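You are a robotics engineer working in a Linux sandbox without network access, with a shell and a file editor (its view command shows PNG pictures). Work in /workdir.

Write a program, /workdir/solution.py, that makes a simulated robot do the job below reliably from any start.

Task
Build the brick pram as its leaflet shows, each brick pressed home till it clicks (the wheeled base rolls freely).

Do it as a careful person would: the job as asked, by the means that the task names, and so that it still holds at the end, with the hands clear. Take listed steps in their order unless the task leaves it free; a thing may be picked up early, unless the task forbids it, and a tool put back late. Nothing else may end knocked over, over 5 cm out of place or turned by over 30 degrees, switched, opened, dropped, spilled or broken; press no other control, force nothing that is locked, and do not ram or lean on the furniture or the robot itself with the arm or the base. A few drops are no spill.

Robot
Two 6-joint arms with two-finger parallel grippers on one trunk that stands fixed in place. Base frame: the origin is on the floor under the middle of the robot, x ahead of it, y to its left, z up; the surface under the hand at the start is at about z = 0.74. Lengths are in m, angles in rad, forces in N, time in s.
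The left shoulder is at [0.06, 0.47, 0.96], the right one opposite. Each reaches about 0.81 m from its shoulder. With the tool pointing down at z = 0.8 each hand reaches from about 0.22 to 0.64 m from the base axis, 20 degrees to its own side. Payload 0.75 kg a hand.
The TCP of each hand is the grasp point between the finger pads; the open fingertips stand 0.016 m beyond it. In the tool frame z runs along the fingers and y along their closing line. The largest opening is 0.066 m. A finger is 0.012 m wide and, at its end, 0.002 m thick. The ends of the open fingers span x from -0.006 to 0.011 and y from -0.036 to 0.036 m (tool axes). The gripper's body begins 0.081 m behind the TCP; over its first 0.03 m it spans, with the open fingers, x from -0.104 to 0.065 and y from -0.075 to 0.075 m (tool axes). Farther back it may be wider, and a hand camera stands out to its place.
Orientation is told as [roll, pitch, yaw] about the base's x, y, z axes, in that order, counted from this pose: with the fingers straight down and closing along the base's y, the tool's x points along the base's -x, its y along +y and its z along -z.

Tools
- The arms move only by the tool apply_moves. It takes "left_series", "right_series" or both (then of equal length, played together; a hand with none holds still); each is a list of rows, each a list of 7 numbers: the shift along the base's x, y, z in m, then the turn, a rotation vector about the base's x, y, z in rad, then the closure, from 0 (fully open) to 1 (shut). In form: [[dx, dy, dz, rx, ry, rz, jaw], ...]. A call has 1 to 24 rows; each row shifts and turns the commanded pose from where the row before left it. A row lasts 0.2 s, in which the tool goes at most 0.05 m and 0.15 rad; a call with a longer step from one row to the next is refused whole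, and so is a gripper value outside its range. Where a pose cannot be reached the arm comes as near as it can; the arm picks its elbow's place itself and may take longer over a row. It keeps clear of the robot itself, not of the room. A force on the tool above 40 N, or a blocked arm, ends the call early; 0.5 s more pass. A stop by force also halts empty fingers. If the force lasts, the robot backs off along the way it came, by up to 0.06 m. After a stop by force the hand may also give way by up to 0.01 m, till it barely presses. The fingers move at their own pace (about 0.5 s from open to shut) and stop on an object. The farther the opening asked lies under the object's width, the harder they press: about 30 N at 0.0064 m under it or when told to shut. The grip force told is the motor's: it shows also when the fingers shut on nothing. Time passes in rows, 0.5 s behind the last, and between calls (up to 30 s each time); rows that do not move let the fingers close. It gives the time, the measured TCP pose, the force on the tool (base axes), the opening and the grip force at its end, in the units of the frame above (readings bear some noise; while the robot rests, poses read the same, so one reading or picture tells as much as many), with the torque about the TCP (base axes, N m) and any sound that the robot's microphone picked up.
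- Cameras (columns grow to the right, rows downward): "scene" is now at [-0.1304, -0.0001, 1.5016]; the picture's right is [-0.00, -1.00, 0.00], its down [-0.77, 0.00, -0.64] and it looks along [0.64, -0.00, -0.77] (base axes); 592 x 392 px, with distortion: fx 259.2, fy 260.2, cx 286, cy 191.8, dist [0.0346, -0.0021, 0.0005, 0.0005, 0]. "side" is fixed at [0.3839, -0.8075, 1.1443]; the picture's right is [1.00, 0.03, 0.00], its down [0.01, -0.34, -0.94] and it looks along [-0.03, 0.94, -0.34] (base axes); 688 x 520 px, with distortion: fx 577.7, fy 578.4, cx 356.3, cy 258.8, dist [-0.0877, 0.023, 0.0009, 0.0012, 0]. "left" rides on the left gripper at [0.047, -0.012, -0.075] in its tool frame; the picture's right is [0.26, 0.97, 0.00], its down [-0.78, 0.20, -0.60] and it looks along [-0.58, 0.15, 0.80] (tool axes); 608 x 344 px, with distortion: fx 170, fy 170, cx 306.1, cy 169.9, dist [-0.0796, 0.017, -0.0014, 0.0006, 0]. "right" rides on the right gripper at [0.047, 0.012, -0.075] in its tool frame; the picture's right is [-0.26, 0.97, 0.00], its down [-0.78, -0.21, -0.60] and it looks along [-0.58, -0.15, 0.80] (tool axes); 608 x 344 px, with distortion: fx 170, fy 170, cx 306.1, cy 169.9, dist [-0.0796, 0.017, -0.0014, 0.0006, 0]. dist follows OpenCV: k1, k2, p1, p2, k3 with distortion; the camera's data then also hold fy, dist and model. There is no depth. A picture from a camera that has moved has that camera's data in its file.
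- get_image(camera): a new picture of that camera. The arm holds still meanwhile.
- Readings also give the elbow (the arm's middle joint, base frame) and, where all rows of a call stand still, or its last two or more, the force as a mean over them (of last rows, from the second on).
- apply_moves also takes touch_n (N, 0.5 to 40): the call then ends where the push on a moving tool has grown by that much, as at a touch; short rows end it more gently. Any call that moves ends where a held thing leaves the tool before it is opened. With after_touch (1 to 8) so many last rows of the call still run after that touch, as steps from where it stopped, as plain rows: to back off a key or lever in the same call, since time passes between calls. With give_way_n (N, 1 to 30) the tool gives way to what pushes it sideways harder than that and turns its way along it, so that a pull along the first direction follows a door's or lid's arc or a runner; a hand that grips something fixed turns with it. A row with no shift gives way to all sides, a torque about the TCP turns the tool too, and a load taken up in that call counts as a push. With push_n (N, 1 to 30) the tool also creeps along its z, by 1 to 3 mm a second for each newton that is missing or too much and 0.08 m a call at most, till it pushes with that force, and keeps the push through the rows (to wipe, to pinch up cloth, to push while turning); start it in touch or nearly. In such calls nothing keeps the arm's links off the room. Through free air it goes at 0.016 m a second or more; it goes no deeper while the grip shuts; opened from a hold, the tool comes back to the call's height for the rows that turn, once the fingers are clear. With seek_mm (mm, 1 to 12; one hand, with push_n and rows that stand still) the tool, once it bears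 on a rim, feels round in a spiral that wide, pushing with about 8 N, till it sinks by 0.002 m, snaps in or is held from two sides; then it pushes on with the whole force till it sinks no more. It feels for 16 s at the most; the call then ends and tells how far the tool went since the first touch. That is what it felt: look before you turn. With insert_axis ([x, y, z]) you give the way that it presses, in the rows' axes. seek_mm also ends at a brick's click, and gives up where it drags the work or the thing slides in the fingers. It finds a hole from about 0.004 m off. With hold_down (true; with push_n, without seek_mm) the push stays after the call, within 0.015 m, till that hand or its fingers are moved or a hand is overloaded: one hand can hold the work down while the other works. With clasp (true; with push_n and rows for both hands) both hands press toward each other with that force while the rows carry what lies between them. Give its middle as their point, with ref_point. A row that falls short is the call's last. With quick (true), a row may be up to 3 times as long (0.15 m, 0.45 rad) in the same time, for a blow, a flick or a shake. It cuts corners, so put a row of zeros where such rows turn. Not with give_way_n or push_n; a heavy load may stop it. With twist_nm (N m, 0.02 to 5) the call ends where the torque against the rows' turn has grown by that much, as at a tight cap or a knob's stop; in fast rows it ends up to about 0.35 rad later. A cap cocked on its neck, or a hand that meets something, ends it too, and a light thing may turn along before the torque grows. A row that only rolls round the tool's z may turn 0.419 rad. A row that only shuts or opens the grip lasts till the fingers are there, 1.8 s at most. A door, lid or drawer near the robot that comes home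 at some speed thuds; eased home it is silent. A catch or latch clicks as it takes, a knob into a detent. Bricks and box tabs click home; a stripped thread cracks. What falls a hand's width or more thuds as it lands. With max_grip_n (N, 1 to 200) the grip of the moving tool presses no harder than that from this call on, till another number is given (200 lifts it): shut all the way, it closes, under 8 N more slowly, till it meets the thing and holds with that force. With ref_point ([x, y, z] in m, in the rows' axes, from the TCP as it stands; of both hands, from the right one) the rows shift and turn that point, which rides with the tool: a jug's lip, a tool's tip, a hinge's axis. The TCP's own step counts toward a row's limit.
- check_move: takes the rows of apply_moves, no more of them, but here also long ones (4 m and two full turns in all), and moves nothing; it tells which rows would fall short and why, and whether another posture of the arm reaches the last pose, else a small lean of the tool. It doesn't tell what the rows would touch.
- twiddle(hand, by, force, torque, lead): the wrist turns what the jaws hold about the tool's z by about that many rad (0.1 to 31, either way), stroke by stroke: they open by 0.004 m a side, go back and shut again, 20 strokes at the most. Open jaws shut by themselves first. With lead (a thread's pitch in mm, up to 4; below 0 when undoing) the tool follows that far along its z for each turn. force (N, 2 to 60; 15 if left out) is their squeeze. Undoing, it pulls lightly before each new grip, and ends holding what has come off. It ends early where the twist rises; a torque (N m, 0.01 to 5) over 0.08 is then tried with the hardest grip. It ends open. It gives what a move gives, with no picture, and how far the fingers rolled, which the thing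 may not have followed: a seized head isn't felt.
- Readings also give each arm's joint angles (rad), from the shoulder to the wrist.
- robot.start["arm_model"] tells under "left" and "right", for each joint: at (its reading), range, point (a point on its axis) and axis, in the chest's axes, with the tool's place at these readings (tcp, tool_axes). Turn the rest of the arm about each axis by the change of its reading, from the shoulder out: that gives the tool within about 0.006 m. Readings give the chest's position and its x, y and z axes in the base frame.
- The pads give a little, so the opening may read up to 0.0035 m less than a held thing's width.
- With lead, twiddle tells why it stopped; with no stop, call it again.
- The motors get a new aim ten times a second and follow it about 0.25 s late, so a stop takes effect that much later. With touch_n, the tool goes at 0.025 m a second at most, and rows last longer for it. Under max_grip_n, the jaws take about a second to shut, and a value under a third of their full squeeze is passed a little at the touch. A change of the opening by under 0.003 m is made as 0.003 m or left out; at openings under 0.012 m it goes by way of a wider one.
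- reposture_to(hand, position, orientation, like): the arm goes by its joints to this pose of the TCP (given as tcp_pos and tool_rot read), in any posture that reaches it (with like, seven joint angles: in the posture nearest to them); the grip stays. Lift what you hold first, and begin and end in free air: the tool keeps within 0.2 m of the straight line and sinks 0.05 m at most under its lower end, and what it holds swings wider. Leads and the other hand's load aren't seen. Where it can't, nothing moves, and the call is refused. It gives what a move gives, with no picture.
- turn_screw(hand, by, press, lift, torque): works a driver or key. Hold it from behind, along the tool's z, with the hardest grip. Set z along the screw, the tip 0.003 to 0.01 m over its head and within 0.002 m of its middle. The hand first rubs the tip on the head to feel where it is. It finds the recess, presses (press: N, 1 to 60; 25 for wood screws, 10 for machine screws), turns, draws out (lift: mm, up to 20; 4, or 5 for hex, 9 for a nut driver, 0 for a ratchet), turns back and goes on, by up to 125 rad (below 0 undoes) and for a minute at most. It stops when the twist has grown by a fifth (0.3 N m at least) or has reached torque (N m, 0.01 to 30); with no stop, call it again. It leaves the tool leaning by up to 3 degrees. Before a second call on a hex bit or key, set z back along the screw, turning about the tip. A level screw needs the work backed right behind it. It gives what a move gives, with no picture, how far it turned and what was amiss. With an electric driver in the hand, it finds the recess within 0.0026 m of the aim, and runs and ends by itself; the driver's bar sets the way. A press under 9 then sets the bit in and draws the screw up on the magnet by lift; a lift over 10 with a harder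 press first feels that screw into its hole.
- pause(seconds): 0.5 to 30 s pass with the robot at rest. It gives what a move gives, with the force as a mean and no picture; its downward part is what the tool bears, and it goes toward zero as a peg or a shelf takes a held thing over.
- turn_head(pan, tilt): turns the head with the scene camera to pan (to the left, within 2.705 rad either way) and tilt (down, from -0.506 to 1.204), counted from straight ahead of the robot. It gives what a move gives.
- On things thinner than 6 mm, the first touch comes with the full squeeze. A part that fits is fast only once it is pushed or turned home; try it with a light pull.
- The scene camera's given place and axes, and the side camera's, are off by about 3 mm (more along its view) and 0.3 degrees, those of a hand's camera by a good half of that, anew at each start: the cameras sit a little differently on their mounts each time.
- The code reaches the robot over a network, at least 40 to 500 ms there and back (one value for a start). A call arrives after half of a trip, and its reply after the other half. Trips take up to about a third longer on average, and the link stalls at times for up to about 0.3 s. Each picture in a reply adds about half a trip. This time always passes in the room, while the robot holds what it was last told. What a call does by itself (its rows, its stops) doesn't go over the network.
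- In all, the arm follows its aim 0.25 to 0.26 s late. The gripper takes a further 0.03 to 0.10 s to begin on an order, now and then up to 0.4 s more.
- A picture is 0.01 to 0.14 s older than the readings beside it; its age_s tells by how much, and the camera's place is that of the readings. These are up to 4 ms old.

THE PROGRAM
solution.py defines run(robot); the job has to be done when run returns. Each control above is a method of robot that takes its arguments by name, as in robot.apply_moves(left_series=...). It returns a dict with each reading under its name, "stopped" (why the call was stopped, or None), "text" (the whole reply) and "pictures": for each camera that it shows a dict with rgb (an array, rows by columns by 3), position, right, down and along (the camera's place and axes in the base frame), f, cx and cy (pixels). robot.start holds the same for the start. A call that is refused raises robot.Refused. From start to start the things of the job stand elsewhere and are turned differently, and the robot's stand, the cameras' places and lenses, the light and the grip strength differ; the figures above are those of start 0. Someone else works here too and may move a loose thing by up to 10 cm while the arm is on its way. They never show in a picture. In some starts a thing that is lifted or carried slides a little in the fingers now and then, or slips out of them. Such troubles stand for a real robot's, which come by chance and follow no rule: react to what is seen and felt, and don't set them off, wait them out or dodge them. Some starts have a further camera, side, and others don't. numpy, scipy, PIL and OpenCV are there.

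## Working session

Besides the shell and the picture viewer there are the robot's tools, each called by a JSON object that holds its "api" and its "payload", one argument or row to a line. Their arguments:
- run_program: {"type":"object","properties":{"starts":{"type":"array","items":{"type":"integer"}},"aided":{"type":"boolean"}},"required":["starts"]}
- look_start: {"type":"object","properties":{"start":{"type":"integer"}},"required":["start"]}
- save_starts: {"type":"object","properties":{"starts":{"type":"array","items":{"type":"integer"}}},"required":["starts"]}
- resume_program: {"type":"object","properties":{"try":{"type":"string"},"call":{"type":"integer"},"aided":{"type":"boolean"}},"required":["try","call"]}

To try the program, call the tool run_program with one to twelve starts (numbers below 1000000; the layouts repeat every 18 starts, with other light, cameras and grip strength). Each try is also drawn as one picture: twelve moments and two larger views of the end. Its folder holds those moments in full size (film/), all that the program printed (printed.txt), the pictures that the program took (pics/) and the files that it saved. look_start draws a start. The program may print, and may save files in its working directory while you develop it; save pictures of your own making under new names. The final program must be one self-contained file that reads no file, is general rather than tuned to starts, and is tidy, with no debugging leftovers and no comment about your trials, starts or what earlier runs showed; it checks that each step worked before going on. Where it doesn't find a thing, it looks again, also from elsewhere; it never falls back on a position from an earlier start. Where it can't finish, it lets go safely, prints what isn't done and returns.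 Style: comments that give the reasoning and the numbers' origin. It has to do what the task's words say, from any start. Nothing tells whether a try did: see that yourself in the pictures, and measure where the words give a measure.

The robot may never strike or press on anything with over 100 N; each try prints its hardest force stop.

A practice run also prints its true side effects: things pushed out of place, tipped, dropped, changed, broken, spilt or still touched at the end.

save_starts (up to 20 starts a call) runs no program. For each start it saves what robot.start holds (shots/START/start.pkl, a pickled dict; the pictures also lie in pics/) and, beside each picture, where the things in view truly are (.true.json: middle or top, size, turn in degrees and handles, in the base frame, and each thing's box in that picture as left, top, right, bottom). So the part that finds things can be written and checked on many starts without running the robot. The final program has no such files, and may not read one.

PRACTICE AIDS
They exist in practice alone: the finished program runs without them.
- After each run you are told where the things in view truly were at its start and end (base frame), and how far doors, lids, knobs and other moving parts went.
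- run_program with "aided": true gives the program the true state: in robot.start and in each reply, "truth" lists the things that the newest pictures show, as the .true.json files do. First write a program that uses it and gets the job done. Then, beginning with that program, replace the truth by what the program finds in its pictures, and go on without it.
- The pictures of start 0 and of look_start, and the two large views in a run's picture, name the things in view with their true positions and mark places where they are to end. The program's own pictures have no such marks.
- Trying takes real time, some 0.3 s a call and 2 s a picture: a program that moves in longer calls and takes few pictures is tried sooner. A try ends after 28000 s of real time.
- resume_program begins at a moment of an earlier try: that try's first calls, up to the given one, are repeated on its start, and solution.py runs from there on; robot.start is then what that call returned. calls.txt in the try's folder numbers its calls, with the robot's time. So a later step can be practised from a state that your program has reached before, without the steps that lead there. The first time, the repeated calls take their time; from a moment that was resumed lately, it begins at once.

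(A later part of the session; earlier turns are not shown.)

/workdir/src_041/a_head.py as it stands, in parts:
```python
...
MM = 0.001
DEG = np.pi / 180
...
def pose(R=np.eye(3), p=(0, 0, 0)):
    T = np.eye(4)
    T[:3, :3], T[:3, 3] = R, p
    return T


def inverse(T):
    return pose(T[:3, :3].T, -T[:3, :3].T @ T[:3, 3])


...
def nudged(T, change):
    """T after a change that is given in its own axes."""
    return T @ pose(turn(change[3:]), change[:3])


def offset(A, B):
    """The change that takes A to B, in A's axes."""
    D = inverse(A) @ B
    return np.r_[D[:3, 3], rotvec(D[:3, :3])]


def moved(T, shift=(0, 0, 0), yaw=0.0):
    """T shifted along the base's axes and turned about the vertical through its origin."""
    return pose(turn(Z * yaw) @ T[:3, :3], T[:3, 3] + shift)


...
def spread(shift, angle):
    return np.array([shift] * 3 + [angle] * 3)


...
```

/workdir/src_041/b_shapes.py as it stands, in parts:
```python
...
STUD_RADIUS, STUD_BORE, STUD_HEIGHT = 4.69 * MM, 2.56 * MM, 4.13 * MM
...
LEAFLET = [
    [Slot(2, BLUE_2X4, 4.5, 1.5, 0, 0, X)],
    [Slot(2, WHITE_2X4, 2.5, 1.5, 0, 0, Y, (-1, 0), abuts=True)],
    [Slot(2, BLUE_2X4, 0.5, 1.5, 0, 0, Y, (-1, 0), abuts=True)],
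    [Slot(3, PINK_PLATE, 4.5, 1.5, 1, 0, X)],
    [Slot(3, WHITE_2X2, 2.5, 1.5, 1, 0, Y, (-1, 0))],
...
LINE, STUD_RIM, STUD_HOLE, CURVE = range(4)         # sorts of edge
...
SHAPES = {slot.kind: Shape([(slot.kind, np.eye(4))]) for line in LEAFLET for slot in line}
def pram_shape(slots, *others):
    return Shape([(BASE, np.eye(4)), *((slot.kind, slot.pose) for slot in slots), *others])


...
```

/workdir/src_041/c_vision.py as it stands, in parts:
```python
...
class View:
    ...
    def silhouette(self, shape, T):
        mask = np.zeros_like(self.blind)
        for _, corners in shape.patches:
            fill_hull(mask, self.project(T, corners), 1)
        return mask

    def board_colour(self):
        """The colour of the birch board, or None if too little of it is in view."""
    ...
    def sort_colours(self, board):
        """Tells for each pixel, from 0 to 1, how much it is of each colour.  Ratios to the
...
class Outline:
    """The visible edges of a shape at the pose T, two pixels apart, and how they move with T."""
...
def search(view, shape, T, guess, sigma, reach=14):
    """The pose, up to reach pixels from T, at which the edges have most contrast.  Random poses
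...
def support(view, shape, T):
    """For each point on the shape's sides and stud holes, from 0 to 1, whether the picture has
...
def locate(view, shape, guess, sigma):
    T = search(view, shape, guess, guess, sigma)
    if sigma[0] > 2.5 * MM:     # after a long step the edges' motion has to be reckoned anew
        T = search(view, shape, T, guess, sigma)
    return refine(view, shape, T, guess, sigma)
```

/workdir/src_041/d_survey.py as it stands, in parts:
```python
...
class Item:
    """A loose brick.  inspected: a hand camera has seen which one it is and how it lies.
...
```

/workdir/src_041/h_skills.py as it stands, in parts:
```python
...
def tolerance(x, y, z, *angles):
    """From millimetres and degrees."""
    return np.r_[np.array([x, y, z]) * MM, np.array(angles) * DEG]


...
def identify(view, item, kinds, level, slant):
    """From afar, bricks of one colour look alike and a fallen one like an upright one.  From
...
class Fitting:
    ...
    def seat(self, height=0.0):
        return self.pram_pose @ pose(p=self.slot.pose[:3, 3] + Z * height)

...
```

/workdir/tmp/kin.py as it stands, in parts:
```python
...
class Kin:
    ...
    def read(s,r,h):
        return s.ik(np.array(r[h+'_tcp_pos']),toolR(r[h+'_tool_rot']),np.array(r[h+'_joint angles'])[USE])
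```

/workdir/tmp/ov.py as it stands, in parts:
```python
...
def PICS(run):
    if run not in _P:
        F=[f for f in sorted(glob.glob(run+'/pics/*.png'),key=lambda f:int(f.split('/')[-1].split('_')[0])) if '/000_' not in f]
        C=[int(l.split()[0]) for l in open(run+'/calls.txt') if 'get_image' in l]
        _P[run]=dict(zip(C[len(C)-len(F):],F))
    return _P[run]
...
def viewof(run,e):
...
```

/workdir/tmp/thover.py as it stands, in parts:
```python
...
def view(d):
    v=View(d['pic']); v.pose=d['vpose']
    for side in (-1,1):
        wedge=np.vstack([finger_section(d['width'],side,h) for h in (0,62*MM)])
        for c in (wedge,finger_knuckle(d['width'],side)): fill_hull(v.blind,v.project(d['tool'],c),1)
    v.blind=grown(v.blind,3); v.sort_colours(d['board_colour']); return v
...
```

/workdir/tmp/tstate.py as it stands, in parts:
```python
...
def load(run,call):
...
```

View /workdir/tmp/a.png

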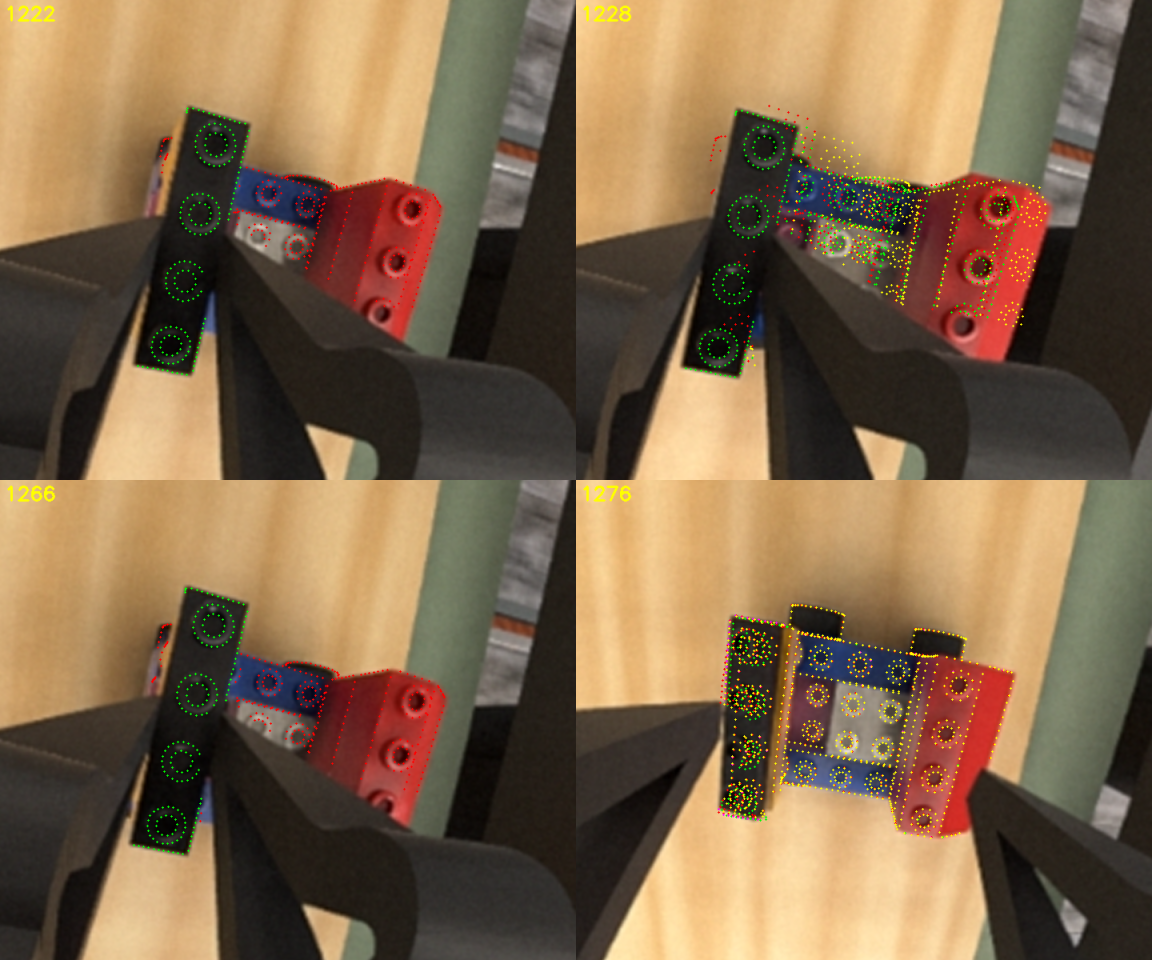

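```bash
cd /workdir && cat src/c_vision.py
```

```text
# ---------------------------------------------------------------------------------------------
# Pictures: colours give a thing's place to some millimetres, edges to a tenth of one.
# ---------------------------------------------------------------------------------------------

def sample(image, pixels):
    flat = pixels.reshape(-1, pixels.shape[-2], 2).astype(np.float32)
    values = cv2.remap(image, flat[..., 0], flat[..., 1], cv2.INTER_LINEAR,
                       borderMode=cv2.BORDER_REPLICATE)
    return values.reshape(*pixels.shape[:-1], -1)


def fill_hull(canvas, pixels, value):
    hull = cv2.convexHull(np.rint(np.clip(pixels, -2000, 2000) * 16).astype(np.int32))
    cv2.fillConvexPoly(canvas, hull, value, shift=4)


def grown(mask, pixels):
    disc = cv2.getStructuringElement(cv2.MORPH_ELLIPSE, (2 * pixels + 1, 2 * pixels + 1))
    return cv2.dilate(mask, disc)


class View:
    """A picture with its camera.  blind is 1 on the pixels that are to be left out; screens are
    the things (shape, pose, margin) that may stand before what is looked for."""

    def __init__(self, picture):
        self.image = np.asarray(picture["rgb"], np.float32)
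        self.size = np.array(self.image.shape[1::-1])
        u, _, v = np.linalg.svd(np.array([picture[k] for k in ("right", "down", "along")]).T)
        self.pose = pose(u @ v, picture["position"])
        self.focal = np.array([picture["f"], picture.get("fy", picture["f"])])
        self.centre = np.array([picture["cx"], picture["cy"]])
        self.distortion = np.array(picture.get("dist", [0] * 5), float)
        self.blind = np.zeros(self.image.shape[:2], np.float32)
        self.smooth = cv2.GaussianBlur(self.image, (0, 0), 0.6)
        self.gradient = [cv2.Sobel(self.smooth, cv2.CV_32F, i, 1 - i) / 8 for i in (1, 0)]
        self.colours, self.screens = {}, []

    def project(self, T, points):
        """The pixels of points that are given in the frame T."""
        seen = apply(inverse(self.pose) @ T, points)
        x, y = np.moveaxis(seen[..., :2] / np.maximum(seen[..., 2:], MM), -1, 0)
        k1, k2, p1, p2, k3 = self.distortion
        r = np.minimum(x * x + y * y, 6.0)      # the lens model holds only inside the picture
        gain = 1 + r * (k1 + r * (k2 + r * k3))
        return np.stack([x * gain + 2 * p1 * x * y + p2 * (r + 2 * x * x),
                         y * gain + 2 * p2 * x * y + p1 * (r + 2 * y * y)], -1) \
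            * self.focal + self.centre

    def on_level(self, pixel, z):
        """The point at the height z that a pixel shows."""
        matrix = pose(np.diag([*self.focal, 1]))[:3, :3]
        matrix[:2, 2] = self.centre
        ray = cv2.undistortPoints(np.array([[pixel]], float), matrix, self.distortion)[0, 0]
        ray = self.pose[:3, :3] @ np.r_[ray, 1]
        return self.pose[:3, 3] + ray * (z - self.pose[2, 3]) / min(ray[2], -0.05)

    def silhouette(self, shape, T):
        mask = np.zeros_like(self.blind)
        for _, corners in shape.patches:
            fill_hull(mask, self.project(T, corners), 1)
        return mask

    def board_colour(self):
        """The colour of the birch board, or None if too little of it is in view."""
        red, green, blue = np.moveaxis(self.smooth + 1, 2, 0)
        birch = ((red > 1.06 * green) & (red < 1.42 * green) & (blue > 0.56 * green)
                 & (blue < 0.86 * green) & (green > 80) & (self.blind == 0))
        if birch.sum() < 1500:
            return None
        pixels = self.smooth[birch]
        unclipped = pixels[pixels[:, 0] <= max(245, np.percentile(pixels[:, 0], 10))]
        return np.median(unclipped / unclipped[:, 1:2], axis=0) * np.median(pixels[:, 1])

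    def sort_colours(self, board):
        """Tells for each pixel, from 0 to 1, how much it is of each colour.  Ratios to the
        board's colour cancel light and colour cast.  On that scale grey lies at red -0.16, blue
        0.27, and each limit lies where a blurred border is half brick and half board."""
        logs = np.log((self.smooth + 10) / (board + 10)).astype(np.float32)
        red, blue, light = logs[..., 0] - logs[..., 1], logs[..., 2] - logs[..., 1], logs.mean(2)
        from_grey, green = np.hypot(red + 0.16, blue - 0.27), -red - blue
        self.colours = {
            "blue": ramp(blue, 0.33, 0.5) * ramp(red, 0.05, -0.08),
            "red": ramp(red, 0.17, 0.43) * ramp(blue, 0.45, 0.35) * ramp(blue, -0.3, -0.15),
            "pink": ramp(red, 0.04, 0.14) * ramp(red, 0.6, 0.45) * ramp(blue, 0.16, 0.3)
            * ramp(light, -0.6, -0.35),
            "yellow": ramp(blue, -0.15, -0.35) * ramp(red, 0.5, 0.35),
            "white": ramp(from_grey, 0.19, 0.11) * ramp(green, 0, -0.06) * ramp(light, -0.5, -0.25),
            "dark": ramp(-light - from_grey, 0.1, 0.35) * ramp(from_grey, 0.55, 0.42)
            * ramp(green, 0.12, 0.06),
            "board": ramp(np.hypot(red, blue), 0.2, 0.14) * ramp(light, -0.6, -0.4),
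            "table": ramp(green, 0.04, 0.08) * ramp(red, -0.12, -0.18) * ramp(light, -0.8, -0.6),
        }


Sighting = namedtuple("Sighting", "pose score fill")


def spot(view, shape, T, yaws, radius):
    """Slides and turns the shape's coloured silhouette over the picture, up to radius from T
    and at T's height.  score: the pixels that fit less those that don't, and less the same colour
    all round it, so that a wide area of that colour scores 0; fill: the score per pixel."""
    middle = apply(T, shape.corners().mean(0))
    pixel = view.project(np.eye(4), middle)
    scale = view.focal[0] / np.linalg.norm(middle - view.pose[:3, 3])
    slide, margin = int(np.ceil(radius * scale)), int(np.ceil(4 * MM * scale))
    half = int(min(np.abs(view.project(T, shape.corners()) - pixel).max() * 1.4, 200)) + margin + 3
    size, corner = 2 * half + 1, np.rint(pixel).astype(int) - half
    window = np.float32([[1, 0, slide - corner[0]], [0, 1, slide - corner[1]]])
    names = list(dict.fromkeys(colour for colour, _ in shape.patches))
    *layers, seen = [cv2.warpAffine(layer * (1 - view.blind), window, (size + 2 * slide,) * 2)
                     for layer in [view.colours[name] for name in names] + [1]]
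    best = None
    for yaw in yaws:
        turned = pose(p=middle) @ pose(turn(Z * yaw)) @ pose(p=-middle) @ T
        eye = apply(inverse(turned), view.pose[:3, 3])
        canvas = np.zeros((3 * size, 3 * size), np.uint8)       # drawn finer, for soft borders
        for colour, corners in sorted(shape.patches,
                                      key=lambda patch: -np.linalg.norm(patch[1].mean(0) - eye)):
            fill_hull(canvas, 3 * (view.project(turned, corners) - corner) + 1,
                      1 + names.index(colour))
        masks = [cv2.resize(np.float32(canvas == 1 + i), (size, size),
                            interpolation=cv2.INTER_AREA) for i in range(len(names))]
        whole = sum(masks)
        ring = grown(whole, margin + 1) - grown(whole, 1)
        masks[0] = masks[0] - 0.5 * ring * masks[0].sum() / max(ring.sum(), 1)
        scores = sum(cv2.matchTemplate(layer, kernel, cv2.TM_CCORR) for layer, kernel
                     in zip(layers + [seen], [2 * mask for mask in masks] + [-whole]))
        _, score, _, (u, v) = cv2.minMaxLoc(scores)
        if best is None or score > best.score:
            area = max((seen[v:v + size, u:u + size] * whole).sum(), 0.2 * whole.sum(), 1)
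            shift = view.on_level(pixel + (u - slide, v - slide), middle[2]) \
                - view.on_level(pixel, middle[2])
            best = Sighting(moved(turned, shift), score, score / area)
    return best


class Outline:
    """The visible edges of a shape at the pose T, two pixels apart, and how they move with T."""

    def __init__(self, view, shape, T):
        eye = apply(inverse(T), view.pose[:3, 3])
        points, tangents, stretches, sorts = shape.edges(
            eye, 2 * np.linalg.norm(eye) / view.focal[0])
        pixels = view.project(T, points)
        free = ((pixels > 3) & (pixels < view.size - 4)).all(1) \
            & (sample(view.blind, pixels)[:, 0] < 0.1)
        for screen, at, margin in view.screens:
            free &= ~screen.hides(apply(inverse(at), view.pose[:3, 3]),
                                  apply(inverse(at) @ T, points), margin)
        along = view.project(T, points + 0.1 * MM * tangents) - pixels
        along /= np.linalg.norm(along, axis=1)[:, None] + 1e-12
        # The two edges of a face that is seen nearly edge-on would both cling to one step in the
        # picture and hold the pose there, so both are left out.
        lines = np.flatnonzero(sorts == LINE)
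        i, j = lines[KDTree(pixels[lines]).query_pairs(2.8, output_type="ndarray")].T
        crowded = (np.abs((along[i] * along[j]).sum(1)) > 0.9) \
            & (np.linalg.norm(np.cross(points[i] - points[j], tangents[i]), axis=1) > 2 * MM)
        free[i[crowded]] = free[j[crowded]] = False
        if free.sum() < 20:
            raise Setback("too little of it is in view")
        points, self.pixels, self.sorts = points[free], pixels[free], sorts[free]
        self.stretches = np.unique(stretches[free], return_inverse=True)[1]
        self.tangents = along[free]
        self.normals = self.tangents[:, ::-1] * (-1, 1)
        self.motion = np.stack([view.project(nudged(T, 1e-5 * change), points) - self.pixels
                                for change in np.eye(6)], 2) / 1e-5
        self.motion_across = np.einsum("ni,nik->nk", self.normals, self.motion)
        members = np.float32(self.stretches == np.arange(self.stretches.max() + 1)[:, None])
        self.counts = members.sum(1)
        self.mean = members / self.counts[:, None]      # averages over each stretch
        self.stretch_sorts = np.rint(self.mean @ self.sorts)

    def contrast(self, view, chosen, shifts):
        """The step in colour across the chosen stretches, at each of the shifts of their
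        points.  The mean over a stretch keeps faint edges and loses the grain."""
        points = chosen[self.stretches]
        at = self.pixels[points, None] + (shifts if shifts.ndim == 2 else shifts[points])
        steps = sum(sample(view.gradient[i], at) * self.normals[points, i, None, None]
                    for i in (0, 1))
        means = self.mean[chosen][:, points] @ steps.reshape(len(steps), -1)
        return np.linalg.norm(means.reshape(len(means), -1, 3), axis=2)


def search(view, shape, T, guess, sigma, reach=14):
    """The pose, up to reach pixels from T, at which the edges have most contrast.  Random poses
    are scored on tables of contrast that are blurred less and less, and the best are varied."""
    outline = Outline(view, shape, T)
    sides = np.isin(outline.stretch_sorts, (LINE, CURVE))
    holes = outline.stretch_sorts == STUD_HOLE
    if not sides.any():
        raise Setback("none of its sides is in view")
    steps = np.arange(-reach, reach + 0.1, 0.5)
    contrast = outline.contrast(view, sides, steps[:, None] * outline.normals[:, None])
    contrast = np.maximum(0, contrast - 0.8 * gaussian_filter1d(contrast, 4, mode="nearest"))
    side_table = contrast / (contrast + 2.5) * outline.counts[sides, None]
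    side_motion = outline.mean[sides] @ outline.motion_across
    if holes.any():
        grid = np.stack(np.meshgrid(steps[::2], steps[::2]), -1)
        contrast = outline.contrast(view, holes, grid.reshape(-1, 2))
        hole_table = (contrast / (contrast + 10) * outline.counts[holes, None]).reshape(
            -1, *grid.shape[:2])
        hole_motion = np.einsum("gn,nik->gik", outline.mean[holes], outline.motion)
    expected = offset(T, guess)
    stiffness = (side_motion.T * outline.counts[sides]) @ side_motion / outline.counts[sides].sum()
    random = np.random.default_rng(0)
    changes = expected + random.normal(size=(6000, 6)) * sigma
    for blur, keep in ((2, 150), (1.6, 100), (1.3, 60), (1, 40), (0.8, 20), (0.6, 10), (0.4, 3)):
        table = gaussian_filter1d(side_table, 2 * blur)
        i = np.clip(np.rint((changes @ side_motion.T + reach) * 2), 0, 4 * reach).astype(int)
        scores = table[np.arange(len(table)), i].sum(1)
        scores -= (((changes - expected) / sigma) ** 2).sum(1)
        if holes.any():
            table = gaussian_filter1d(gaussian_filter1d(hole_table, blur, 1), blur, 2)
            i = np.rint(np.einsum("dk,gik->dgi", changes, hole_motion) + reach)
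            i = np.clip(i, 0, 2 * reach).astype(int)
            scores += table[np.arange(len(table)), i[..., 1], i[..., 0]].sum(1)
        best = changes[np.argsort(-scores)[:keep]]
        scatter = np.linalg.cholesky(np.linalg.inv(stiffness / (0.45 * blur) ** 2
                                                   + np.diag(4 / sigma ** 2)))
        changes = np.vstack([best, best[random.integers(keep, size=2000)]
                             + random.normal(size=(2000, 6)) @ scatter.T])
    return nudged(T, best[0])


def refine(view, shape, T, guess, sigma):
    """Pulls the edges onto the nearest steps in colour, to a fraction of a pixel.  Bright areas
    spread a little into dark ones; that bleed is fitted too, or it would falsify the distance."""
    prior, bleed = np.diag(1 / np.r_[sigma, 1] ** 2), 0.0
    for reach in (2.5, 1.5, 1.5):
        outline = Outline(view, shape, T)
        steps = np.arange(-reach - 1.5, reach + 1.6, 0.5)
        across = outline.pixels[:, None] + steps[:, None] * outline.normals[:, None]
        profile = sum(sample(view.image, across + i * outline.tangents[:, None])
                      for i in (-1, 0, 1)) / 3
        rise = (profile[:, 3:] + profile[:, 2:-1] - profile[:, 1:-2] - profile[:, :-3]) / 2
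        slope, sign = np.linalg.norm(rise, axis=2), np.tanh(rise[:, 1:-1].sum(2) / 20)
        before, here, after = slope[:, :-2], slope[:, 1:-1], slope[:, 2:]
        peaks = (steps[1:-4] + steps[4:-1]) / 2 \
            + 0.25 * (before - after) / np.minimum(before - 2 * here + after, -1e-6)
        strength = ((here >= before) & (here > after)) * here ** 2 / (here ** 2 + 12 ** 2)
        trust = np.array([0.4, 1, 1, 0.3])[outline.sorts]
        change = np.zeros(6)
        for width in reach * np.array([0.6, 0.45, 0.33, 0.33]):
            miss = (peaks - bleed * sign - (outline.motion_across @ change)[:, None]) / width
            weights = strength * np.exp(-0.5 * np.minimum(miss ** 2, 50))
            total = weights.sum(1) + 1e-9
            motion = np.c_[outline.motion_across, (weights * sign).sum(1) / total]
            weighted = motion.T * np.minimum(total, 1) * trust / max(1, 2 * width) ** 2
            *change, bleed = np.linalg.solve(
                weighted @ motion + prior,
                weighted @ ((weights * peaks).sum(1) / total) + prior @ np.r_[offset(T, guess), 0])
        T = nudged(T, change)
    return T


def support(view, shape, T):
    """For each point on the shape's sides and stud holes, from 0 to 1, whether the picture has
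    an edge there.  On a true edge the contrast is about three times that beside it."""
    outline = Outline(view, shape, T)
    steps = np.arange(-3, 3.1, 0.5)
    contrast = outline.contrast(view, outline.counts > 0, steps[:, None] * outline.normals[:, None])
    on = contrast[:, np.abs(steps) < 0.6].max(1)
    beside = contrast[:, np.abs(steps) > 1.4].mean(1)
    clear = np.array([2.1, 2.1, 2.6, 1.7])[outline.stretch_sorts.astype(int)]
    found = ramp(on / (beside + 1) / clear, 0.55, 1)
    return found[outline.stretches[outline.sorts != STUD_RIM]]


def locate(view, shape, guess, sigma):
    T = search(view, shape, guess, guess, sigma)
    if sigma[0] > 2.5 * MM:     # after a long step the edges' motion has to be reckoned anew
        T = search(view, shape, T, guess, sigma)
    return refine(view, shape, T, guess, sigma)
```

```bash
cd /workdir && cat src/d_survey.py; cat tmp/tstate.py
```

```text
# ---------------------------------------------------------------------------------------------
# The table as the scene camera sees it
# ---------------------------------------------------------------------------------------------

TABLE_Z = 0.74                  # as the task gives it
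BOARD_Z = TABLE_Z + 9 * MM      # the board on which the set is laid out
# The part of the table that the arms reach, beyond the robot's own platform (x from, x to, y).
REACH_NEAR, REACH_FAR, REACH_WIDE = 0.19, 0.74, 0.70
PLATFORM_Z = 0.85
CLEAR_Z = BOARD_Z + 0.16        # with its TCP this high a hand passes over the finished pram


class Item:
    """A loose brick.  inspected: a hand camera has seen which one it is and how it lies.
    riding: it lies on the pram."""

    def __init__(self, kind, T, inspected=False, riding=False):
        self.kind, self.pose, self.inspected, self.riding = kind, T, inspected, riding
        self.shape = SHAPES[kind]

    def middle(self):
        return apply(self.pose, Z * self.kind.height / 2)

    def upright(self):
        return self.pose[2, 2] > 0.9


class Table:
    def __init__(self):
        self.board = None               # its corners (x, y)
        self.built = []                 # the slots that are filled
        self.pram = pram_shape([])
        self.pram_pose = None
        self.items = []
        self.doubtful = None            # a slot whose brick may have been left on the pram
        self.rider = None               # that brick's pose on the pram, if it lies there loose
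        self.phantoms = []              # items that a hand camera did not find

    def inside_board(self, point):
        """The point's distance from the board's edge; below 0 beside the board."""
        return cv2.pointPolygonTest(self.board, (float(point[0]), float(point[1])), True)

    def level(self, point):
        return BOARD_Z if self.inside_board(point) > 0 else TABLE_Z

    def wheel_margin(self):
        return min(self.inside_board(apply(self.pram_pose, WHEEL_AT * (i, j, 1)))
                   for i in (-1, 1) for j in (-1.2, 1.2))

    def missing(self):
        return [slot for line in LEAFLET for slot in line if slot not in self.built]

    def fill(self, slot):
        print(f"Fitted the {slot}.")
        self.built.append(slot)
        self.pram = pram_shape(self.built)
        self.doubtful, self.phantoms = None, []

    def doubt_last(self):
        """Has the brick that was fitted last looked at again."""
        self.doubtful = self.built.pop() if self.built else None
        self.pram = pram_shape(self.built)

    def pram_shapes(self):
        """What the pram may look like."""
        return [self.pram] + ([pram_shape(self.built + [self.doubtful])] if self.doubtful else [])

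    def survey(self, view):
        self._limit(view, REACH_FAR)
        colour = view.board_colour()
        if colour is None:
            raise Setback("the board is not in view")
        view.sort_colours(colour)
        self._find_board(view)
        self._limit(view, self.board[:, 0].max() + 0.02)    # the leaflet lies behind the board
        top = np.vstack([self._patch(view, "table", 0.15), self._patch(view, "board")])
        view.blind[:] = 1
        fill_hull(view.blind, top, 0)
        self._find_pram(view)
        taken = grown(view.silhouette(self.pram, self.pram_pose), 1) + grown(view.blind, 1)
        view.blind[:] = 0
        for phantom in self.phantoms:
            view.colours[phantom.kind.colour] *= 1 - view.silhouette(phantom.shape, phantom.pose)
        known, self.items = self.items, []
        for colour in ("blue", "red", "pink", "yellow", "white", "dark"):
            if colour == "dark":    # the blurred border of a blue brick is dark grey too
                taken += sum(grown(view.silhouette(item.shape, item.pose), 2)
                             for item in self.items if item.kind.colour == "blue")
            view.colours[colour] *= taken == 0
            self._find_bricks(view, colour, known)

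    def search(self, view):
        """Adds the bricks of the next one's colour that a hand camera sees near the board."""
        colour, known, self.items = self.missing()[0].kind.colour, self.items, []
        view.blind = np.maximum(view.blind, grown(view.silhouette(self.pram, self.pram_pose), 8))
        view.colours[colour] *= 1 - view.blind
        self._find_bricks(view, colour, known)
        found = [item for item in self.items if self.inside_board(item.middle()) > -0.1]
        self.items = found + [old for old in known if old.kind.colour != colour or all(
            np.linalg.norm(old.middle() - item.middle()) > 0.025 for item in found)]

    @staticmethod
    def _limit(view, far):
        corners = [(x, y * REACH_WIDE, TABLE_Z) for x in (REACH_NEAR, far) for y in (-1, 0, 1)]
        view.blind[:] = 1
        fill_hull(view.blind, view.project(np.eye(4), np.array(corners)), 0)

    @staticmethod
    def _patch(view, colour, share=1):
        """The border of a colour's largest patch, and of those with this share of its size."""
        mask = np.uint8(view.colours[colour] * (1 - view.blind) > 0.5)
        mask = cv2.morphologyEx(mask, cv2.MORPH_OPEN, np.ones((3, 3), np.uint8))
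        _, labels = cv2.connectedComponents(grown(mask, 2))
        sizes = np.bincount(labels[mask > 0], minlength=1)
        if sizes.max() < 1000:
            raise Setback(f"the {colour} is not in view")
        large = np.isin(labels, np.flatnonzero(sizes >= share * sizes.max()))
        return cv2.convexHull(cv2.findNonZero(mask * large))[:, 0]

    def _find_board(self, view):
        border = self._patch(view, "board")
        points = np.float32([view.on_level(pixel, BOARD_Z)[:2] for pixel in border])
        self.board = cv2.boxPoints(cv2.minAreaRect(points))

    def _find_pram(self, view):
        if self.pram_pose is None:
            self.pram_pose = pose(p=(*self.board.mean(0), BOARD_Z + DECK_HEIGHT))
        # The bare base looks the same from both ends; its end next to the robot gets the hood.
        widest, sightings = 180 if len(self.built) > 3 else 80, []
        for shape in self.pram_shapes():
            sighting = Sighting(self.pram_pose, 0, 0)
            for yaws, radius in (([0], 0.3), (range(-widest, widest + 1, 10), 0.03),
                                 (range(-6, 7, 2), 0.01)):
                sighting = spot(view, shape, sighting.pose, np.array(yaws) * DEG, radius)
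            sightings.append(sighting)
        best = max(sightings, key=lambda sighting: sighting.score)
        if best.fill < (0 if self.doubtful else 0.3):
            raise Setback("the pram is not in view")
        self.pram_pose = best.pose

    def _patch_fits(self, view, pixel, kinds):
        """How well each kind of brick explains the patch round a pixel."""
        fits = {}
        for kind in dict.fromkeys(kinds):
            point = view.on_level(pixel, BOARD_Z + BRICK / 2)
            point = view.on_level(pixel, self.level(point) + kind.height / 2)
            sighting = Sighting(pose(p=point - Z * kind.height / 2), 0, 0)
            span = 360 // len(symmetries(kind))
            for yaws, radius in ((range(0, span, 15), 0.02), (range(-9, 10, 3), 0.004)):
                sighting = spot(view, SHAPES[kind], sighting.pose, np.array(yaws) * DEG, radius)
            fits[kind] = sighting
        return fits

    def _find_bricks(self, view, colour, known):
        """Peels a colour's patches off the picture, the largest first, and then deals the
        missing bricks out to them so that they fit best on the whole."""
        kinds = [slot.kind for slot in self.missing() if slot.kind.colour == colour]
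        places = []
        for _ in range(len(kinds) + 6 if kinds else 0):
            patches = np.uint8(cv2.blur(view.colours[colour], (3, 3)) > 0.4)
            count, labels, stats, _ = cv2.connectedComponentsWithStats(patches)
            if count < 2:
                break
            patch = labels == 1 + stats[1:, cv2.CC_STAT_AREA].argmax()
            fits = self._patch_fits(view, np.argwhere(patch).mean(0)[::-1], kinds)
            kind = max(fits, key=lambda kind: fits[kind].score)
            covered = grown(view.silhouette(SHAPES[kind], fits[kind].pose), 2)
            if fits[kind].fill > -0.3 and covered[patch].any():
                places.append(fits)
            else:
                covered = grown(np.float32(patch), 1)
            view.colours[colour] *= 1 - covered
        choices = [[Item(kind, fits[kind].pose) for kind in kinds] for fits in places]
        scores = np.array([[fits[kind].score for kind in kinds] for fits in places])
        # What a hand camera saw from close by holds as long as the brick stays in its place.
        for old, i, j in itertools.product(known, range(len(places)), range(len(kinds))):
            if (old.inspected and old.kind == kinds[j]
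                    and np.linalg.norm((old.middle() - choices[i][j].middle())[:2]) < 9 * MM):
                choices[i][j], scores[i, j] = old, 1000
        if places:
            pairs = zip(*linear_sum_assignment(scores, maximize=True))
            self.items += [choices[i][j] for i, j in pairs]


"""load(run,call) -> table,hands,planner as they were after that survey"""
import sys; sys.path.insert(0,'/workdir/tmp')
from tplan import *
from ov import loadpic
def load(run,call):
    S=pickle.load(open(f'{run}/state_{call}.pkl','rb')); s=int(run.split('start')[1])%18
    r=R(); r.start=pickle.load(open(f'shots/{s}/start.pkl','rb')); H=[Hand(r,h) for h in('left','right')]
    t=Table()
    for i,j in S['built']: t.fill(LEAFLET[i][j])
    for i,j in S['doubt']: t.doubtful=LEAFLET[i][j]
    t.pram_pose=S['pram_pose']
    for h,d in zip(H,S['hands']): h.__dict__.update(d)
    t.survey(View(loadpic(run,call,'scene')))
    return t,H,Planner(t,H)
```

```bash
cd /workdir && cat > tmp/trev.py <<'E'
"""offline: evidence for a brick in its slot, at Review pictures (positives) and for the next slots (negatives)"""
import sys; sys.path.insert(0,'/workdir/tmp')
import re,glob
from ov import *
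ALL=[s for l in LEAFLET for s in l]
def cases(pat):
  for run in sorted(glob.glob(pat)):
    LOG=pickle.load(open(run+'/log.pkl','rb'))[0]; t=open(run+'/trace.txt').read()
    for b in t.split('== call ')[1:]:
        m=re.match(r'.*wheeled base -> \[(.*?)\]',b)
        if not m: continue
        p=np.array(m[1].split(),float)*MM; slot=[s for s in ALL if np.allclose(s.pose[:3,3],p,atol=2e-4)][0]
        for call,res in re.findall(r'(\d+) find_brick (.*)',b):
            es=[e for k,e in LOG if k=='loc' and e['call']==int(call) and e['key']!='fingers']
            e=[x for x in es if x['screens']][0]
            v=viewof(run,e); c=v.board_colour()
            if c is None: c=pickle.load(open(sorted(glob.glob(run+'/state_*'))[-1],'rb'))['hands'][e['cam']=='right']['board_colour']
            v.sort_colours(c)
            built=[s for s in ALL if any(n==s.kind.name and np.allclose(P,s.pose) for n,P in e['built'])]
            yield run,int(call),v,e['screens'][0][1],built,slot,res
def evidence(view,P,built,slot):
    kind=slot.kind; seat=P@slot.pose; pram=pram_shape(built)
    view.screens=[(pram,P,0)]
    try:
        brick=locate(view,SHAPES[kind],moved(seat,Z*2*MM),tolerance(0.5,0.5,2.5,1,1,1)); sup=support(view,SHAPES[kind],brick).mean()
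    except Setback: return 'lost'
    view.screens=[]
    shapes=pram_shape(built,(kind,inverse(P)@brick)),pram
    a,b=((support(view,s,P)-0.6).sum() for s in shapes)
    o=Outline(view,SHAPES[kind],brick); 
    mask=view.silhouette(SHAPES[kind],brick)*(1-view.blind); mask=cv2.erode(mask,np.ones((3,3)))
    fill=(view.colours[kind.colour]*mask).sum()/max(mask.sum(),1)
    return 'z %5.1f sup %.2f d %6.1f fill %.2f n %d'%(offset(seat,brick)[2]*1e3,sup,a-b,fill,mask.sum())
if __name__=='__main__':
  for run,call,v,P,built,slot,res in cases(sys.argv[1]):
    if not re.search(sys.argv[2],slot.kind.name): continue
    nxt=[s for s in ALL if s not in built+[slot]][:1]
    print(run[5:8]+run[-2:],call,slot.kind.name[:12],'z=',res.split()[2] if res!='None' else res,'|',evidence(v,P,built,slot),'| NEG',*[s.kind.name[:10]+' '+evidence(v,P,built+[slot],s) for s in nxt],flush=True)
E
timeout 550 python3 tmp/trev.py 'runs/041_start*' 'black|yellow' | cut -c1-170
```

```text
04136 681 yellow round z= 0.25 | z   0.3 sup 0.95 d   33.4 fill 0.95 n 578 | NEG yellow rou z   2.2 sup 0.23 d  -21.5 fill 0.00 n 326
04136 702 yellow round z= 0.22 | z   0.2 sup 1.00 d   29.7 fill 0.95 n 641 | NEG yellow rou z   0.6 sup 0.17 d  -15.3 fill 0.00 n 341
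04136 797 yellow round z= 0.85 | z   0.8 sup 0.93 d   27.5 fill 0.93 n 276 | NEG yellow 1x4 z   3.5 sup 0.40 d  -89.4 fill 0.29 n 2468
04136 824 yellow round z= 0.60 | z   1.3 sup 0.50 d   -4.4 fill 0.87 n 285 | NEG yellow 1x4 z   1.5 sup 0.16 d  -72.9 fill 0.30 n 2560
04136 865 yellow round z= 3.10 | z   3.1 sup 0.74 d   20.4 fill 0.94 n 300 | NEG yellow 1x4 z   1.6 sup 0.05 d  -70.9 fill 0.30 n 2482
04136 889 yellow round z= 1.07 | z   1.1 sup 0.96 d   21.6 fill 0.86 n 374 | NEG yellow 1x4 z  -0.8 sup 0.16 d  -92.0 fill 0.23 n 3441
04136 965 yellow 1x4 z= 1.06 | z   1.0 sup 0.57 d   47.2 fill 0.57 n 2017 | NEG black 1x4  z  -3.8 sup 0.57 d   -4.1 fill 0.36 n 1791
04136 985 yellow 1x4 z= 0.59 | z   0.5 sup 0.94 d   54.4 fill 0.98 n 1521 | NEG black 1x4  z  -5.1 sup 0.88 d   -2.2 fill 0.00 n 1500
04136 1030 black 1x4 pl z= 1.86 | z   1.9 sup 0.86 d   44.0 fill 1.00 n 1630 | NEG
04136 1054 black 1x4 pl z= 0.13 | z   0.1 sup 0.87 d   37.7 fill 1.00 n 1562 | NEG
04139 801 yellow round z= 0.04 | z   0.0 sup 0.96 d   42.0 fill 0.97 n 547 | NEG yellow rou z   2.6 sup 0.35 d  -15.5 fill 0.00 n 315
04139 821 yellow round z= 0.04 | z   0.0 sup 0.95 d   30.1 fill 0.96 n 528 | NEG yellow rou z   2.5 sup 0.20 d  -25.2 fill 0.00 n 301
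04139 939 yellow 1x4 z= 0.99 | z   0.7 sup 0.88 d   77.1 fill 0.88 n 1951 | NEG black 1x4  z  -5.1 sup 0.89 d   -1.2 fill 0.08 n 1853
04139 957 yellow 1x4 z= 0.16 | z   0.2 sup 1.00 d   74.4 fill 0.99 n 1545 | NEG black 1x4  z  -5.5 sup 0.99 d    3.5 fill 0.00 n 1517
04139 999 black 1x4 pl z= 2.19 | z   2.2 sup 1.00 d   45.2 fill 1.00 n 1477 | NEG
04139 1023 black 1x4 pl z= 0.34 | z   0.4 sup 1.00 d   47.2 fill 1.00 n 1601 | NEG
04140 753 yellow round z= -0.22 | z  -0.2 sup 0.91 d   27.1 fill 0.91 n 295 | NEG yellow 1x4 z   2.0 sup 0.17 d  -75.2 fill 0.29 n 2569
04140 771 yellow round z= 0.77 | z   0.8 sup 0.97 d   25.0 fill 0.89 n 370 | NEG yellow 1x4 z   3.8 sup 0.17 d -114.3 fill 0.21 n 3782
04140 867 yellow 1x4 z= 1.71 | z   1.7 sup 0.96 d   84.2 fill 0.90 n 1785 | NEG black 1x4  z  -4.2 sup 0.96 d    1.3 fill 0.01 n 1716
04140 884 yellow 1x4 z= 0.90 | z   0.9 sup 0.60 d   46.3 fill 0.89 n 1660 | NEG black 1x4  z   3.0 sup 0.19 d  -21.7 fill 0.00 n 1860
04140 976 black 1x4 pl z= 2.16 | z   3.3 sup 0.22 d   19.6 fill 0.78 n 1667 | NEG
04140 1120 black 1x4 pl z= -5.31 | z  -5.1 sup 1.00 d   17.7 fill 0.00 n 1665 | NEG
04140 1141 black 1x4 pl z= -6.20 | z  -5.3 sup 1.00 d    5.0 fill 0.00 n 1421 | NEG
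04143 1086 yellow round z= 0.47 | z   0.5 sup 0.94 d   30.7 fill 0.89 n 282 | NEG yellow 1x4 z   1.1 sup 0.33 d  -76.6 fill 0.29 n 2390
04143 1106 yellow round z= 1.04 | z   1.0 sup 0.85 d   21.8 fill 0.90 n 270 | NEG yellow 1x4 z   2.0 sup 0.11 d  -88.2 fill 0.29 n 2276
04143 1181 yellow 1x4 z= 0.69 | z   0.7 sup 0.92 d   66.4 fill 0.98 n 1580 | NEG black 1x4  z  -5.0 sup 0.92 d    2.5 fill 0.00 n 1546
04143 1200 yellow 1x4 z= 0.48 | z   0.5 sup 0.93 d   86.1 fill 0.97 n 1547 | NEG black 1x4  z  -5.0 sup 0.93 d    3.1 fill 0.00 n 1516
04143 1276 black 1x4 pl z= 10.53 | z   3.4 sup 0.45 d   10.6 fill 0.89 n 1415 | NEG
04143 1375 black 1x4 pl z= 1.16 | z   1.2 sup 0.76 d   25.4 fill 1.00 n 1339 | NEG
04143 1398 black 1x4 pl z= -0.56 | z  -0.6 sup 0.82 d   29.2 fill 0.99 n 1563 | NEG
04145 694 yellow round z= 1.53 | z   1.5 sup 0.98 d   42.4 fill 0.96 n 631 | NEG yellow rou z   0.8 sup 0.18 d  -29.6 fill 0.00 n 341
04145 718 yellow round z= -0.51 | z  -0.5 sup 0.96 d   36.7 fill 0.89 n 594 | NEG yellow rou z   2.8 sup 0.26 d  -20.9 fill 0.00 n 325
04145 854 yellow 1x4 z= 0.34 | z   0.3 sup 0.86 d   85.0 fill 0.90 n 2553 | NEG black 1x4  z  -5.9 sup 0.74 d   -9.0 fill 0.00 n 1940
04145 872 yellow 1x4 z= -0.18 | z  -0.2 sup 0.86 d   71.2 fill 0.88 n 2407 | NEG black 1x4  z  -6.2 sup 0.76 d   21.1 fill 0.00 n 1804
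04145 984 black 1x4 pl z= 1.96 | z   2.0 sup 0.66 d   35.7 fill 0.99 n 1906 | NEG
04145 1003 black 1x4 pl z= -0.17 | z  -0.2 sup 0.72 d   33.4 fill 0.98 n 1775 | NEG
04149 1692 yellow round z= 0.52 | z   0.5 sup 0.66 d   15.6 fill 0.02 n 288 | NEG yellow 1x4 z   2.2 sup 0.23 d  -61.1 fill 0.18 n 2683
04149 1715 yellow round z= 0.98 | z   1.0 sup 0.77 d   24.8 fill 0.02 n 418 | NEG yellow 1x4 z   1.3 sup 0.00 d  -93.7 fill 0.18 n 4230
04149 1782 yellow 1x4 z= 3.55 | z   3.5 sup 0.81 d   72.3 fill 0.97 n 2345 | NEG black 1x4  z  -2.7 sup 0.82 d   83.9 fill 0.00 n 1746
04149 1803 yellow 1x4 z= 0.03 | z   0.0 sup 0.80 d   65.1 fill 0.92 n 2362 | NEG black 1x4  z  -6.1 sup 0.84 d    9.1 fill 0.00 n 1786
04149 1851 black 1x4 pl z= 1.33 | z   1.3 sup 0.74 d   32.4 fill 1.00 n 1565 | NEG
04149 1872 black 1x4 pl z= -0.50 | z  -0.5 sup 0.85 d   40.6 fill 0.98 n 1763 | NEG
04151 819 yellow 1x4 z= 1.25 | z   1.3 sup 0.99 d   63.1 fill 0.99 n 1627 | NEG black 1x4  z  -4.6 sup 0.99 d    4.4 fill 0.00 n 1610
04151 836 yellow 1x4 z= 0.82 | z   0.8 sup 1.00 d   81.9 fill 0.97 n 1528 | NEG black 1x4  z  -4.9 sup 1.00 d    3.6 fill 0.00 n 1494
04151 884 black 1x4 pl z= 1.99 | z   2.0 sup 0.82 d   40.6 fill 1.00 n 1806 | NEG
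04151 901 black 1x4 pl z= 1.17 | z   1.2 sup 0.84 d   25.4 fill 0.97 n 1475 | NEG
```

```bash
cd /workdir && cat > tmp/t1.py <<'E'
import sys; sys.path.insert(0,'/workdir/tmp')
from trev import *
for pat,c in (('runs/041_start43',1276),('runs/041_start40',976),('runs/041_start43',1375)):
  for run,call,v,P,built,slot,res in cases(pat):
    if call!=c: continue
    pr=pram_shape(built); seat=P@slot.pose; v.screens=[(pr,P,0)]; S=SHAPES[slot.kind]
    for sig in (tolerance(0.5,0.5,2.5,1,1,1),tolerance(1,1,2.5,1.5,1.5,1.5),tolerance(2.5,2.5,2.5,2,2,2),spread(6*MM,4*DEG)):
        b=locate(v,S,moved(seat,Z*3*MM),sig); f=support(v,S,b); o=Outline(v,S,b); so=o.sorts[o.sorts!=STUD_RIM]
        d=offset(seat,b); print(call,np.round(d[:3]*1e3,1),np.round(d[3:]/DEG,1),'sup %.2f lines %.2f holes %.2f'%(f.mean(),f[so==LINE].mean(),f[so==STUD_HOLE].mean()),(so==LINE).sum(),(so==STUD_HOLE).sum())
E
python3 tmp/t1.py; rm -f tmp/a.png; python3 - <<'E'
import sys; sys.path.insert(0,'/workdir/tmp')
from ov import *
a=cv2.imread(PICS('runs/041_start43')[1276]); b=cv2.imread(PICS('runs/041_start43')[1375])
cv2.imwrite('tmp/a.png',cv2.resize((255*(np.hstack([a[60:250,180:400],b[60:250,180:400]])/255.)**0.6).astype(np.uint8),None,fx=3.2,fy=3.2,interpolation=cv2.INTER_CUBIC))
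E
```

```text
1276 [0.4 0.1 3.8] [-0.1  0.1  0.2] sup 0.45 lines 0.90 holes 0.00 38 37
1276 [0.8 0.1 3.2] [0.  0.  0.3] sup 0.46 lines 0.92 holes 0.00 38 37
1276 [ 2.2 -0.2  3.1] [ 0.5  0.9 -1.1] sup 0.50 lines 0.98 holes 0.00 35 34
1276 [ 1.6 -0.3  2.8] [0.4 1.  0.4] sup 0.51 lines 1.00 holes 0.00 37 35
976 [ 0.2 -0.   3.7] [ 0.2  0.2 -0.3] sup 0.21 lines 0.41 holes 0.00 39 36
976 [ 2.5 -0.2  3.9] [-0.1  0.8  1. ] sup 0.73 lines 0.92 holes 0.48 39 30
976 [3.8 0.2 2.2] [ 0.2  1.  -0.9] sup 0.83 lines 1.00 holes 0.59 38 26
976 [3.8 0.3 2.1] [ 0.3  1.8 -1.2] sup 0.85 lines 1.00 holes 0.63 38 25
1375 [-0.   0.2  1.4] [-0.2  0.3  0. ] sup 0.76 lines 0.95 holes 0.58 34 36
1375 [-0.   0.2  1.2] [-0.4  0.6  0.1] sup 0.76 lines 0.95 holes 0.58 34 36
1375 [-0.1  0.2  2.3] [-0.2  1.2 -0.4] sup 0.84 lines 0.97 holes 0.71 35 35
1375 [-0.4  0.2  1.5] [-0.7  3.1 -0.2] sup 0.80 lines 0.99 holes 0.62 35 36
```

View /workdir/tmp/a.png

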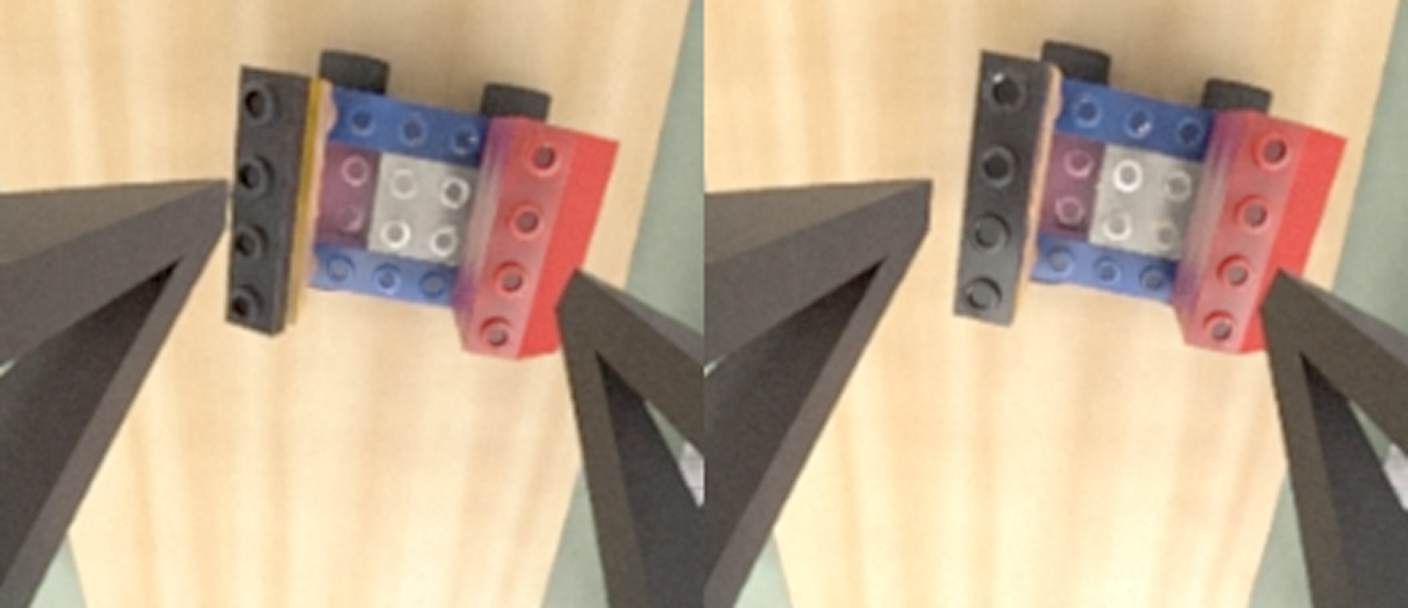

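```bash
cd /workdir && cat > tmp/t1.py <<'E'
import sys; sys.path.insert(0,'/workdir/tmp')
from trev import *
for pat,c in (('runs/041_start43',1276),('runs/041_start40',976),('runs/041_start43',1375),('runs/041_start40',1120)):
  for run,call,v,P,built,slot,res in cases(pat):
    if call!=c: continue
    pr=pram_shape(built); seat=P@slot.pose; v.screens=[(pr,P,0)]; S=SHAPES[slot.kind]
    for roll in (0,-15,15):
      for sig in (spread(3*MM,8*DEG),):
        b=locate(v,S,nudged(seat,np.array([0,0,4*MM,0,roll*DEG,0])),sig); f=support(v,S,b); o=Outline(v,S,b); so=o.sorts[o.sorts!=STUD_RIM]
        d=offset(seat,b); print(call,roll,np.round(d[:3]*1e3,1),np.round(d[3:]/DEG,1),'sup %.2f lines %.2f holes %.2f'%(f.mean(),f[so==LINE].mean(),f[so==STUD_HOLE].mean()),(so==LINE).sum(),(so==STUD_HOLE).sum())
    for sl in (7,12):
        fit=identify(v,Item(slot.kind,moved(seat,Z*2*MM)),[slot.kind],seat[2,3]+STUD_HEIGHT,sl*DEG)
        d=offset(seat,fit[1]); print('   identify',sl,np.round(d[:3]*1e3,1),np.round(d[3:]/DEG,1))
E
python3 tmp/t1.py
```

```text
1276 0 [ 1.4 -0.2  2.7] [-0.2  6.7 -0.7] sup 0.51 lines 0.99 holes 0.00 36 34
1276 -15 [-2.6  0.2  4.1] [ -5.5 -12.7  -0.2] sup 0.33 lines 0.46 holes 0.09 73 40
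1276 15 [ 1.2 -0.3  2.7] [-0.2 19.3 -0.4] sup 0.61 lines 0.60 holes 0.61 108 29
   identify 7 [ 1.2 -0.3 11. ] [ 1.783e+02 -5.000e-01 -1.000e-01]
   identify 12 [ 0.6 -0.6 13. ] [174.6  -2.4  -2.7]
976 0 [3.4 0.1 2.9] [-0.3  3.  -1.3] sup 0.87 lines 1.00 holes 0.68 38 25
976 -15 [ 4.8 -0.2  3.8] [  4.2 -11.4  -0.3] sup 0.58 lines 0.98 holes 0.08 36 29
976 15 [3.1 0.1 3.2] [-0.6  4.5 -1.3] sup 0.88 lines 1.00 holes 0.70 38 25
   identify 7 [3.7 0.3 2.1] [ 0.1  2.1 -1.3]
   identify 12 [3.7 0.3 2.2] [ 0.1  2.3 -1.3]
1375 0 [-0.8  0.1  2.7] [-1.   4.9 -0.5] sup 0.85 lines 1.00 holes 0.70 36 36
1375 -15 [1.4 0.3 2.9] [ 0.2 -7.3 -0.4] sup 0.62 lines 0.58 holes 0.71 69 36
1375 15 [-1.2  0.1  3. ] [-1.2  7.  -0.4] sup 0.86 lines 1.00 holes 0.71 36 36
   identify 7 [-0.7  0.1  2.4] [-0.9  4.7 -0.5]
   identify 12 [-0.9  0.1  2.3] [-1.1  5.4 -0.4]
1120 0 [-1.1 -0.9 -3.6] [-3.   1.9 -0.6] sup 0.95 lines 0.90 holes 1.00 46 40
1120 -15 [ 0.4 -0.9 -3.6] [-3.3 -6.4 -0.4] sup 0.92 lines 0.85 holes 1.00 45 40
1120 15 [-1.4 -1.1 -3.2] [-3.6  3.4 -0.8] sup 0.91 lines 0.81 holes 1.00 39 40
   identify 7 [-0.6 -0.3 -5.3] [-0.8  0.8 -0.1]
   identify 12 [-0.6 -0.3 -5.2] [-0.8  0.9 -0.1]
```

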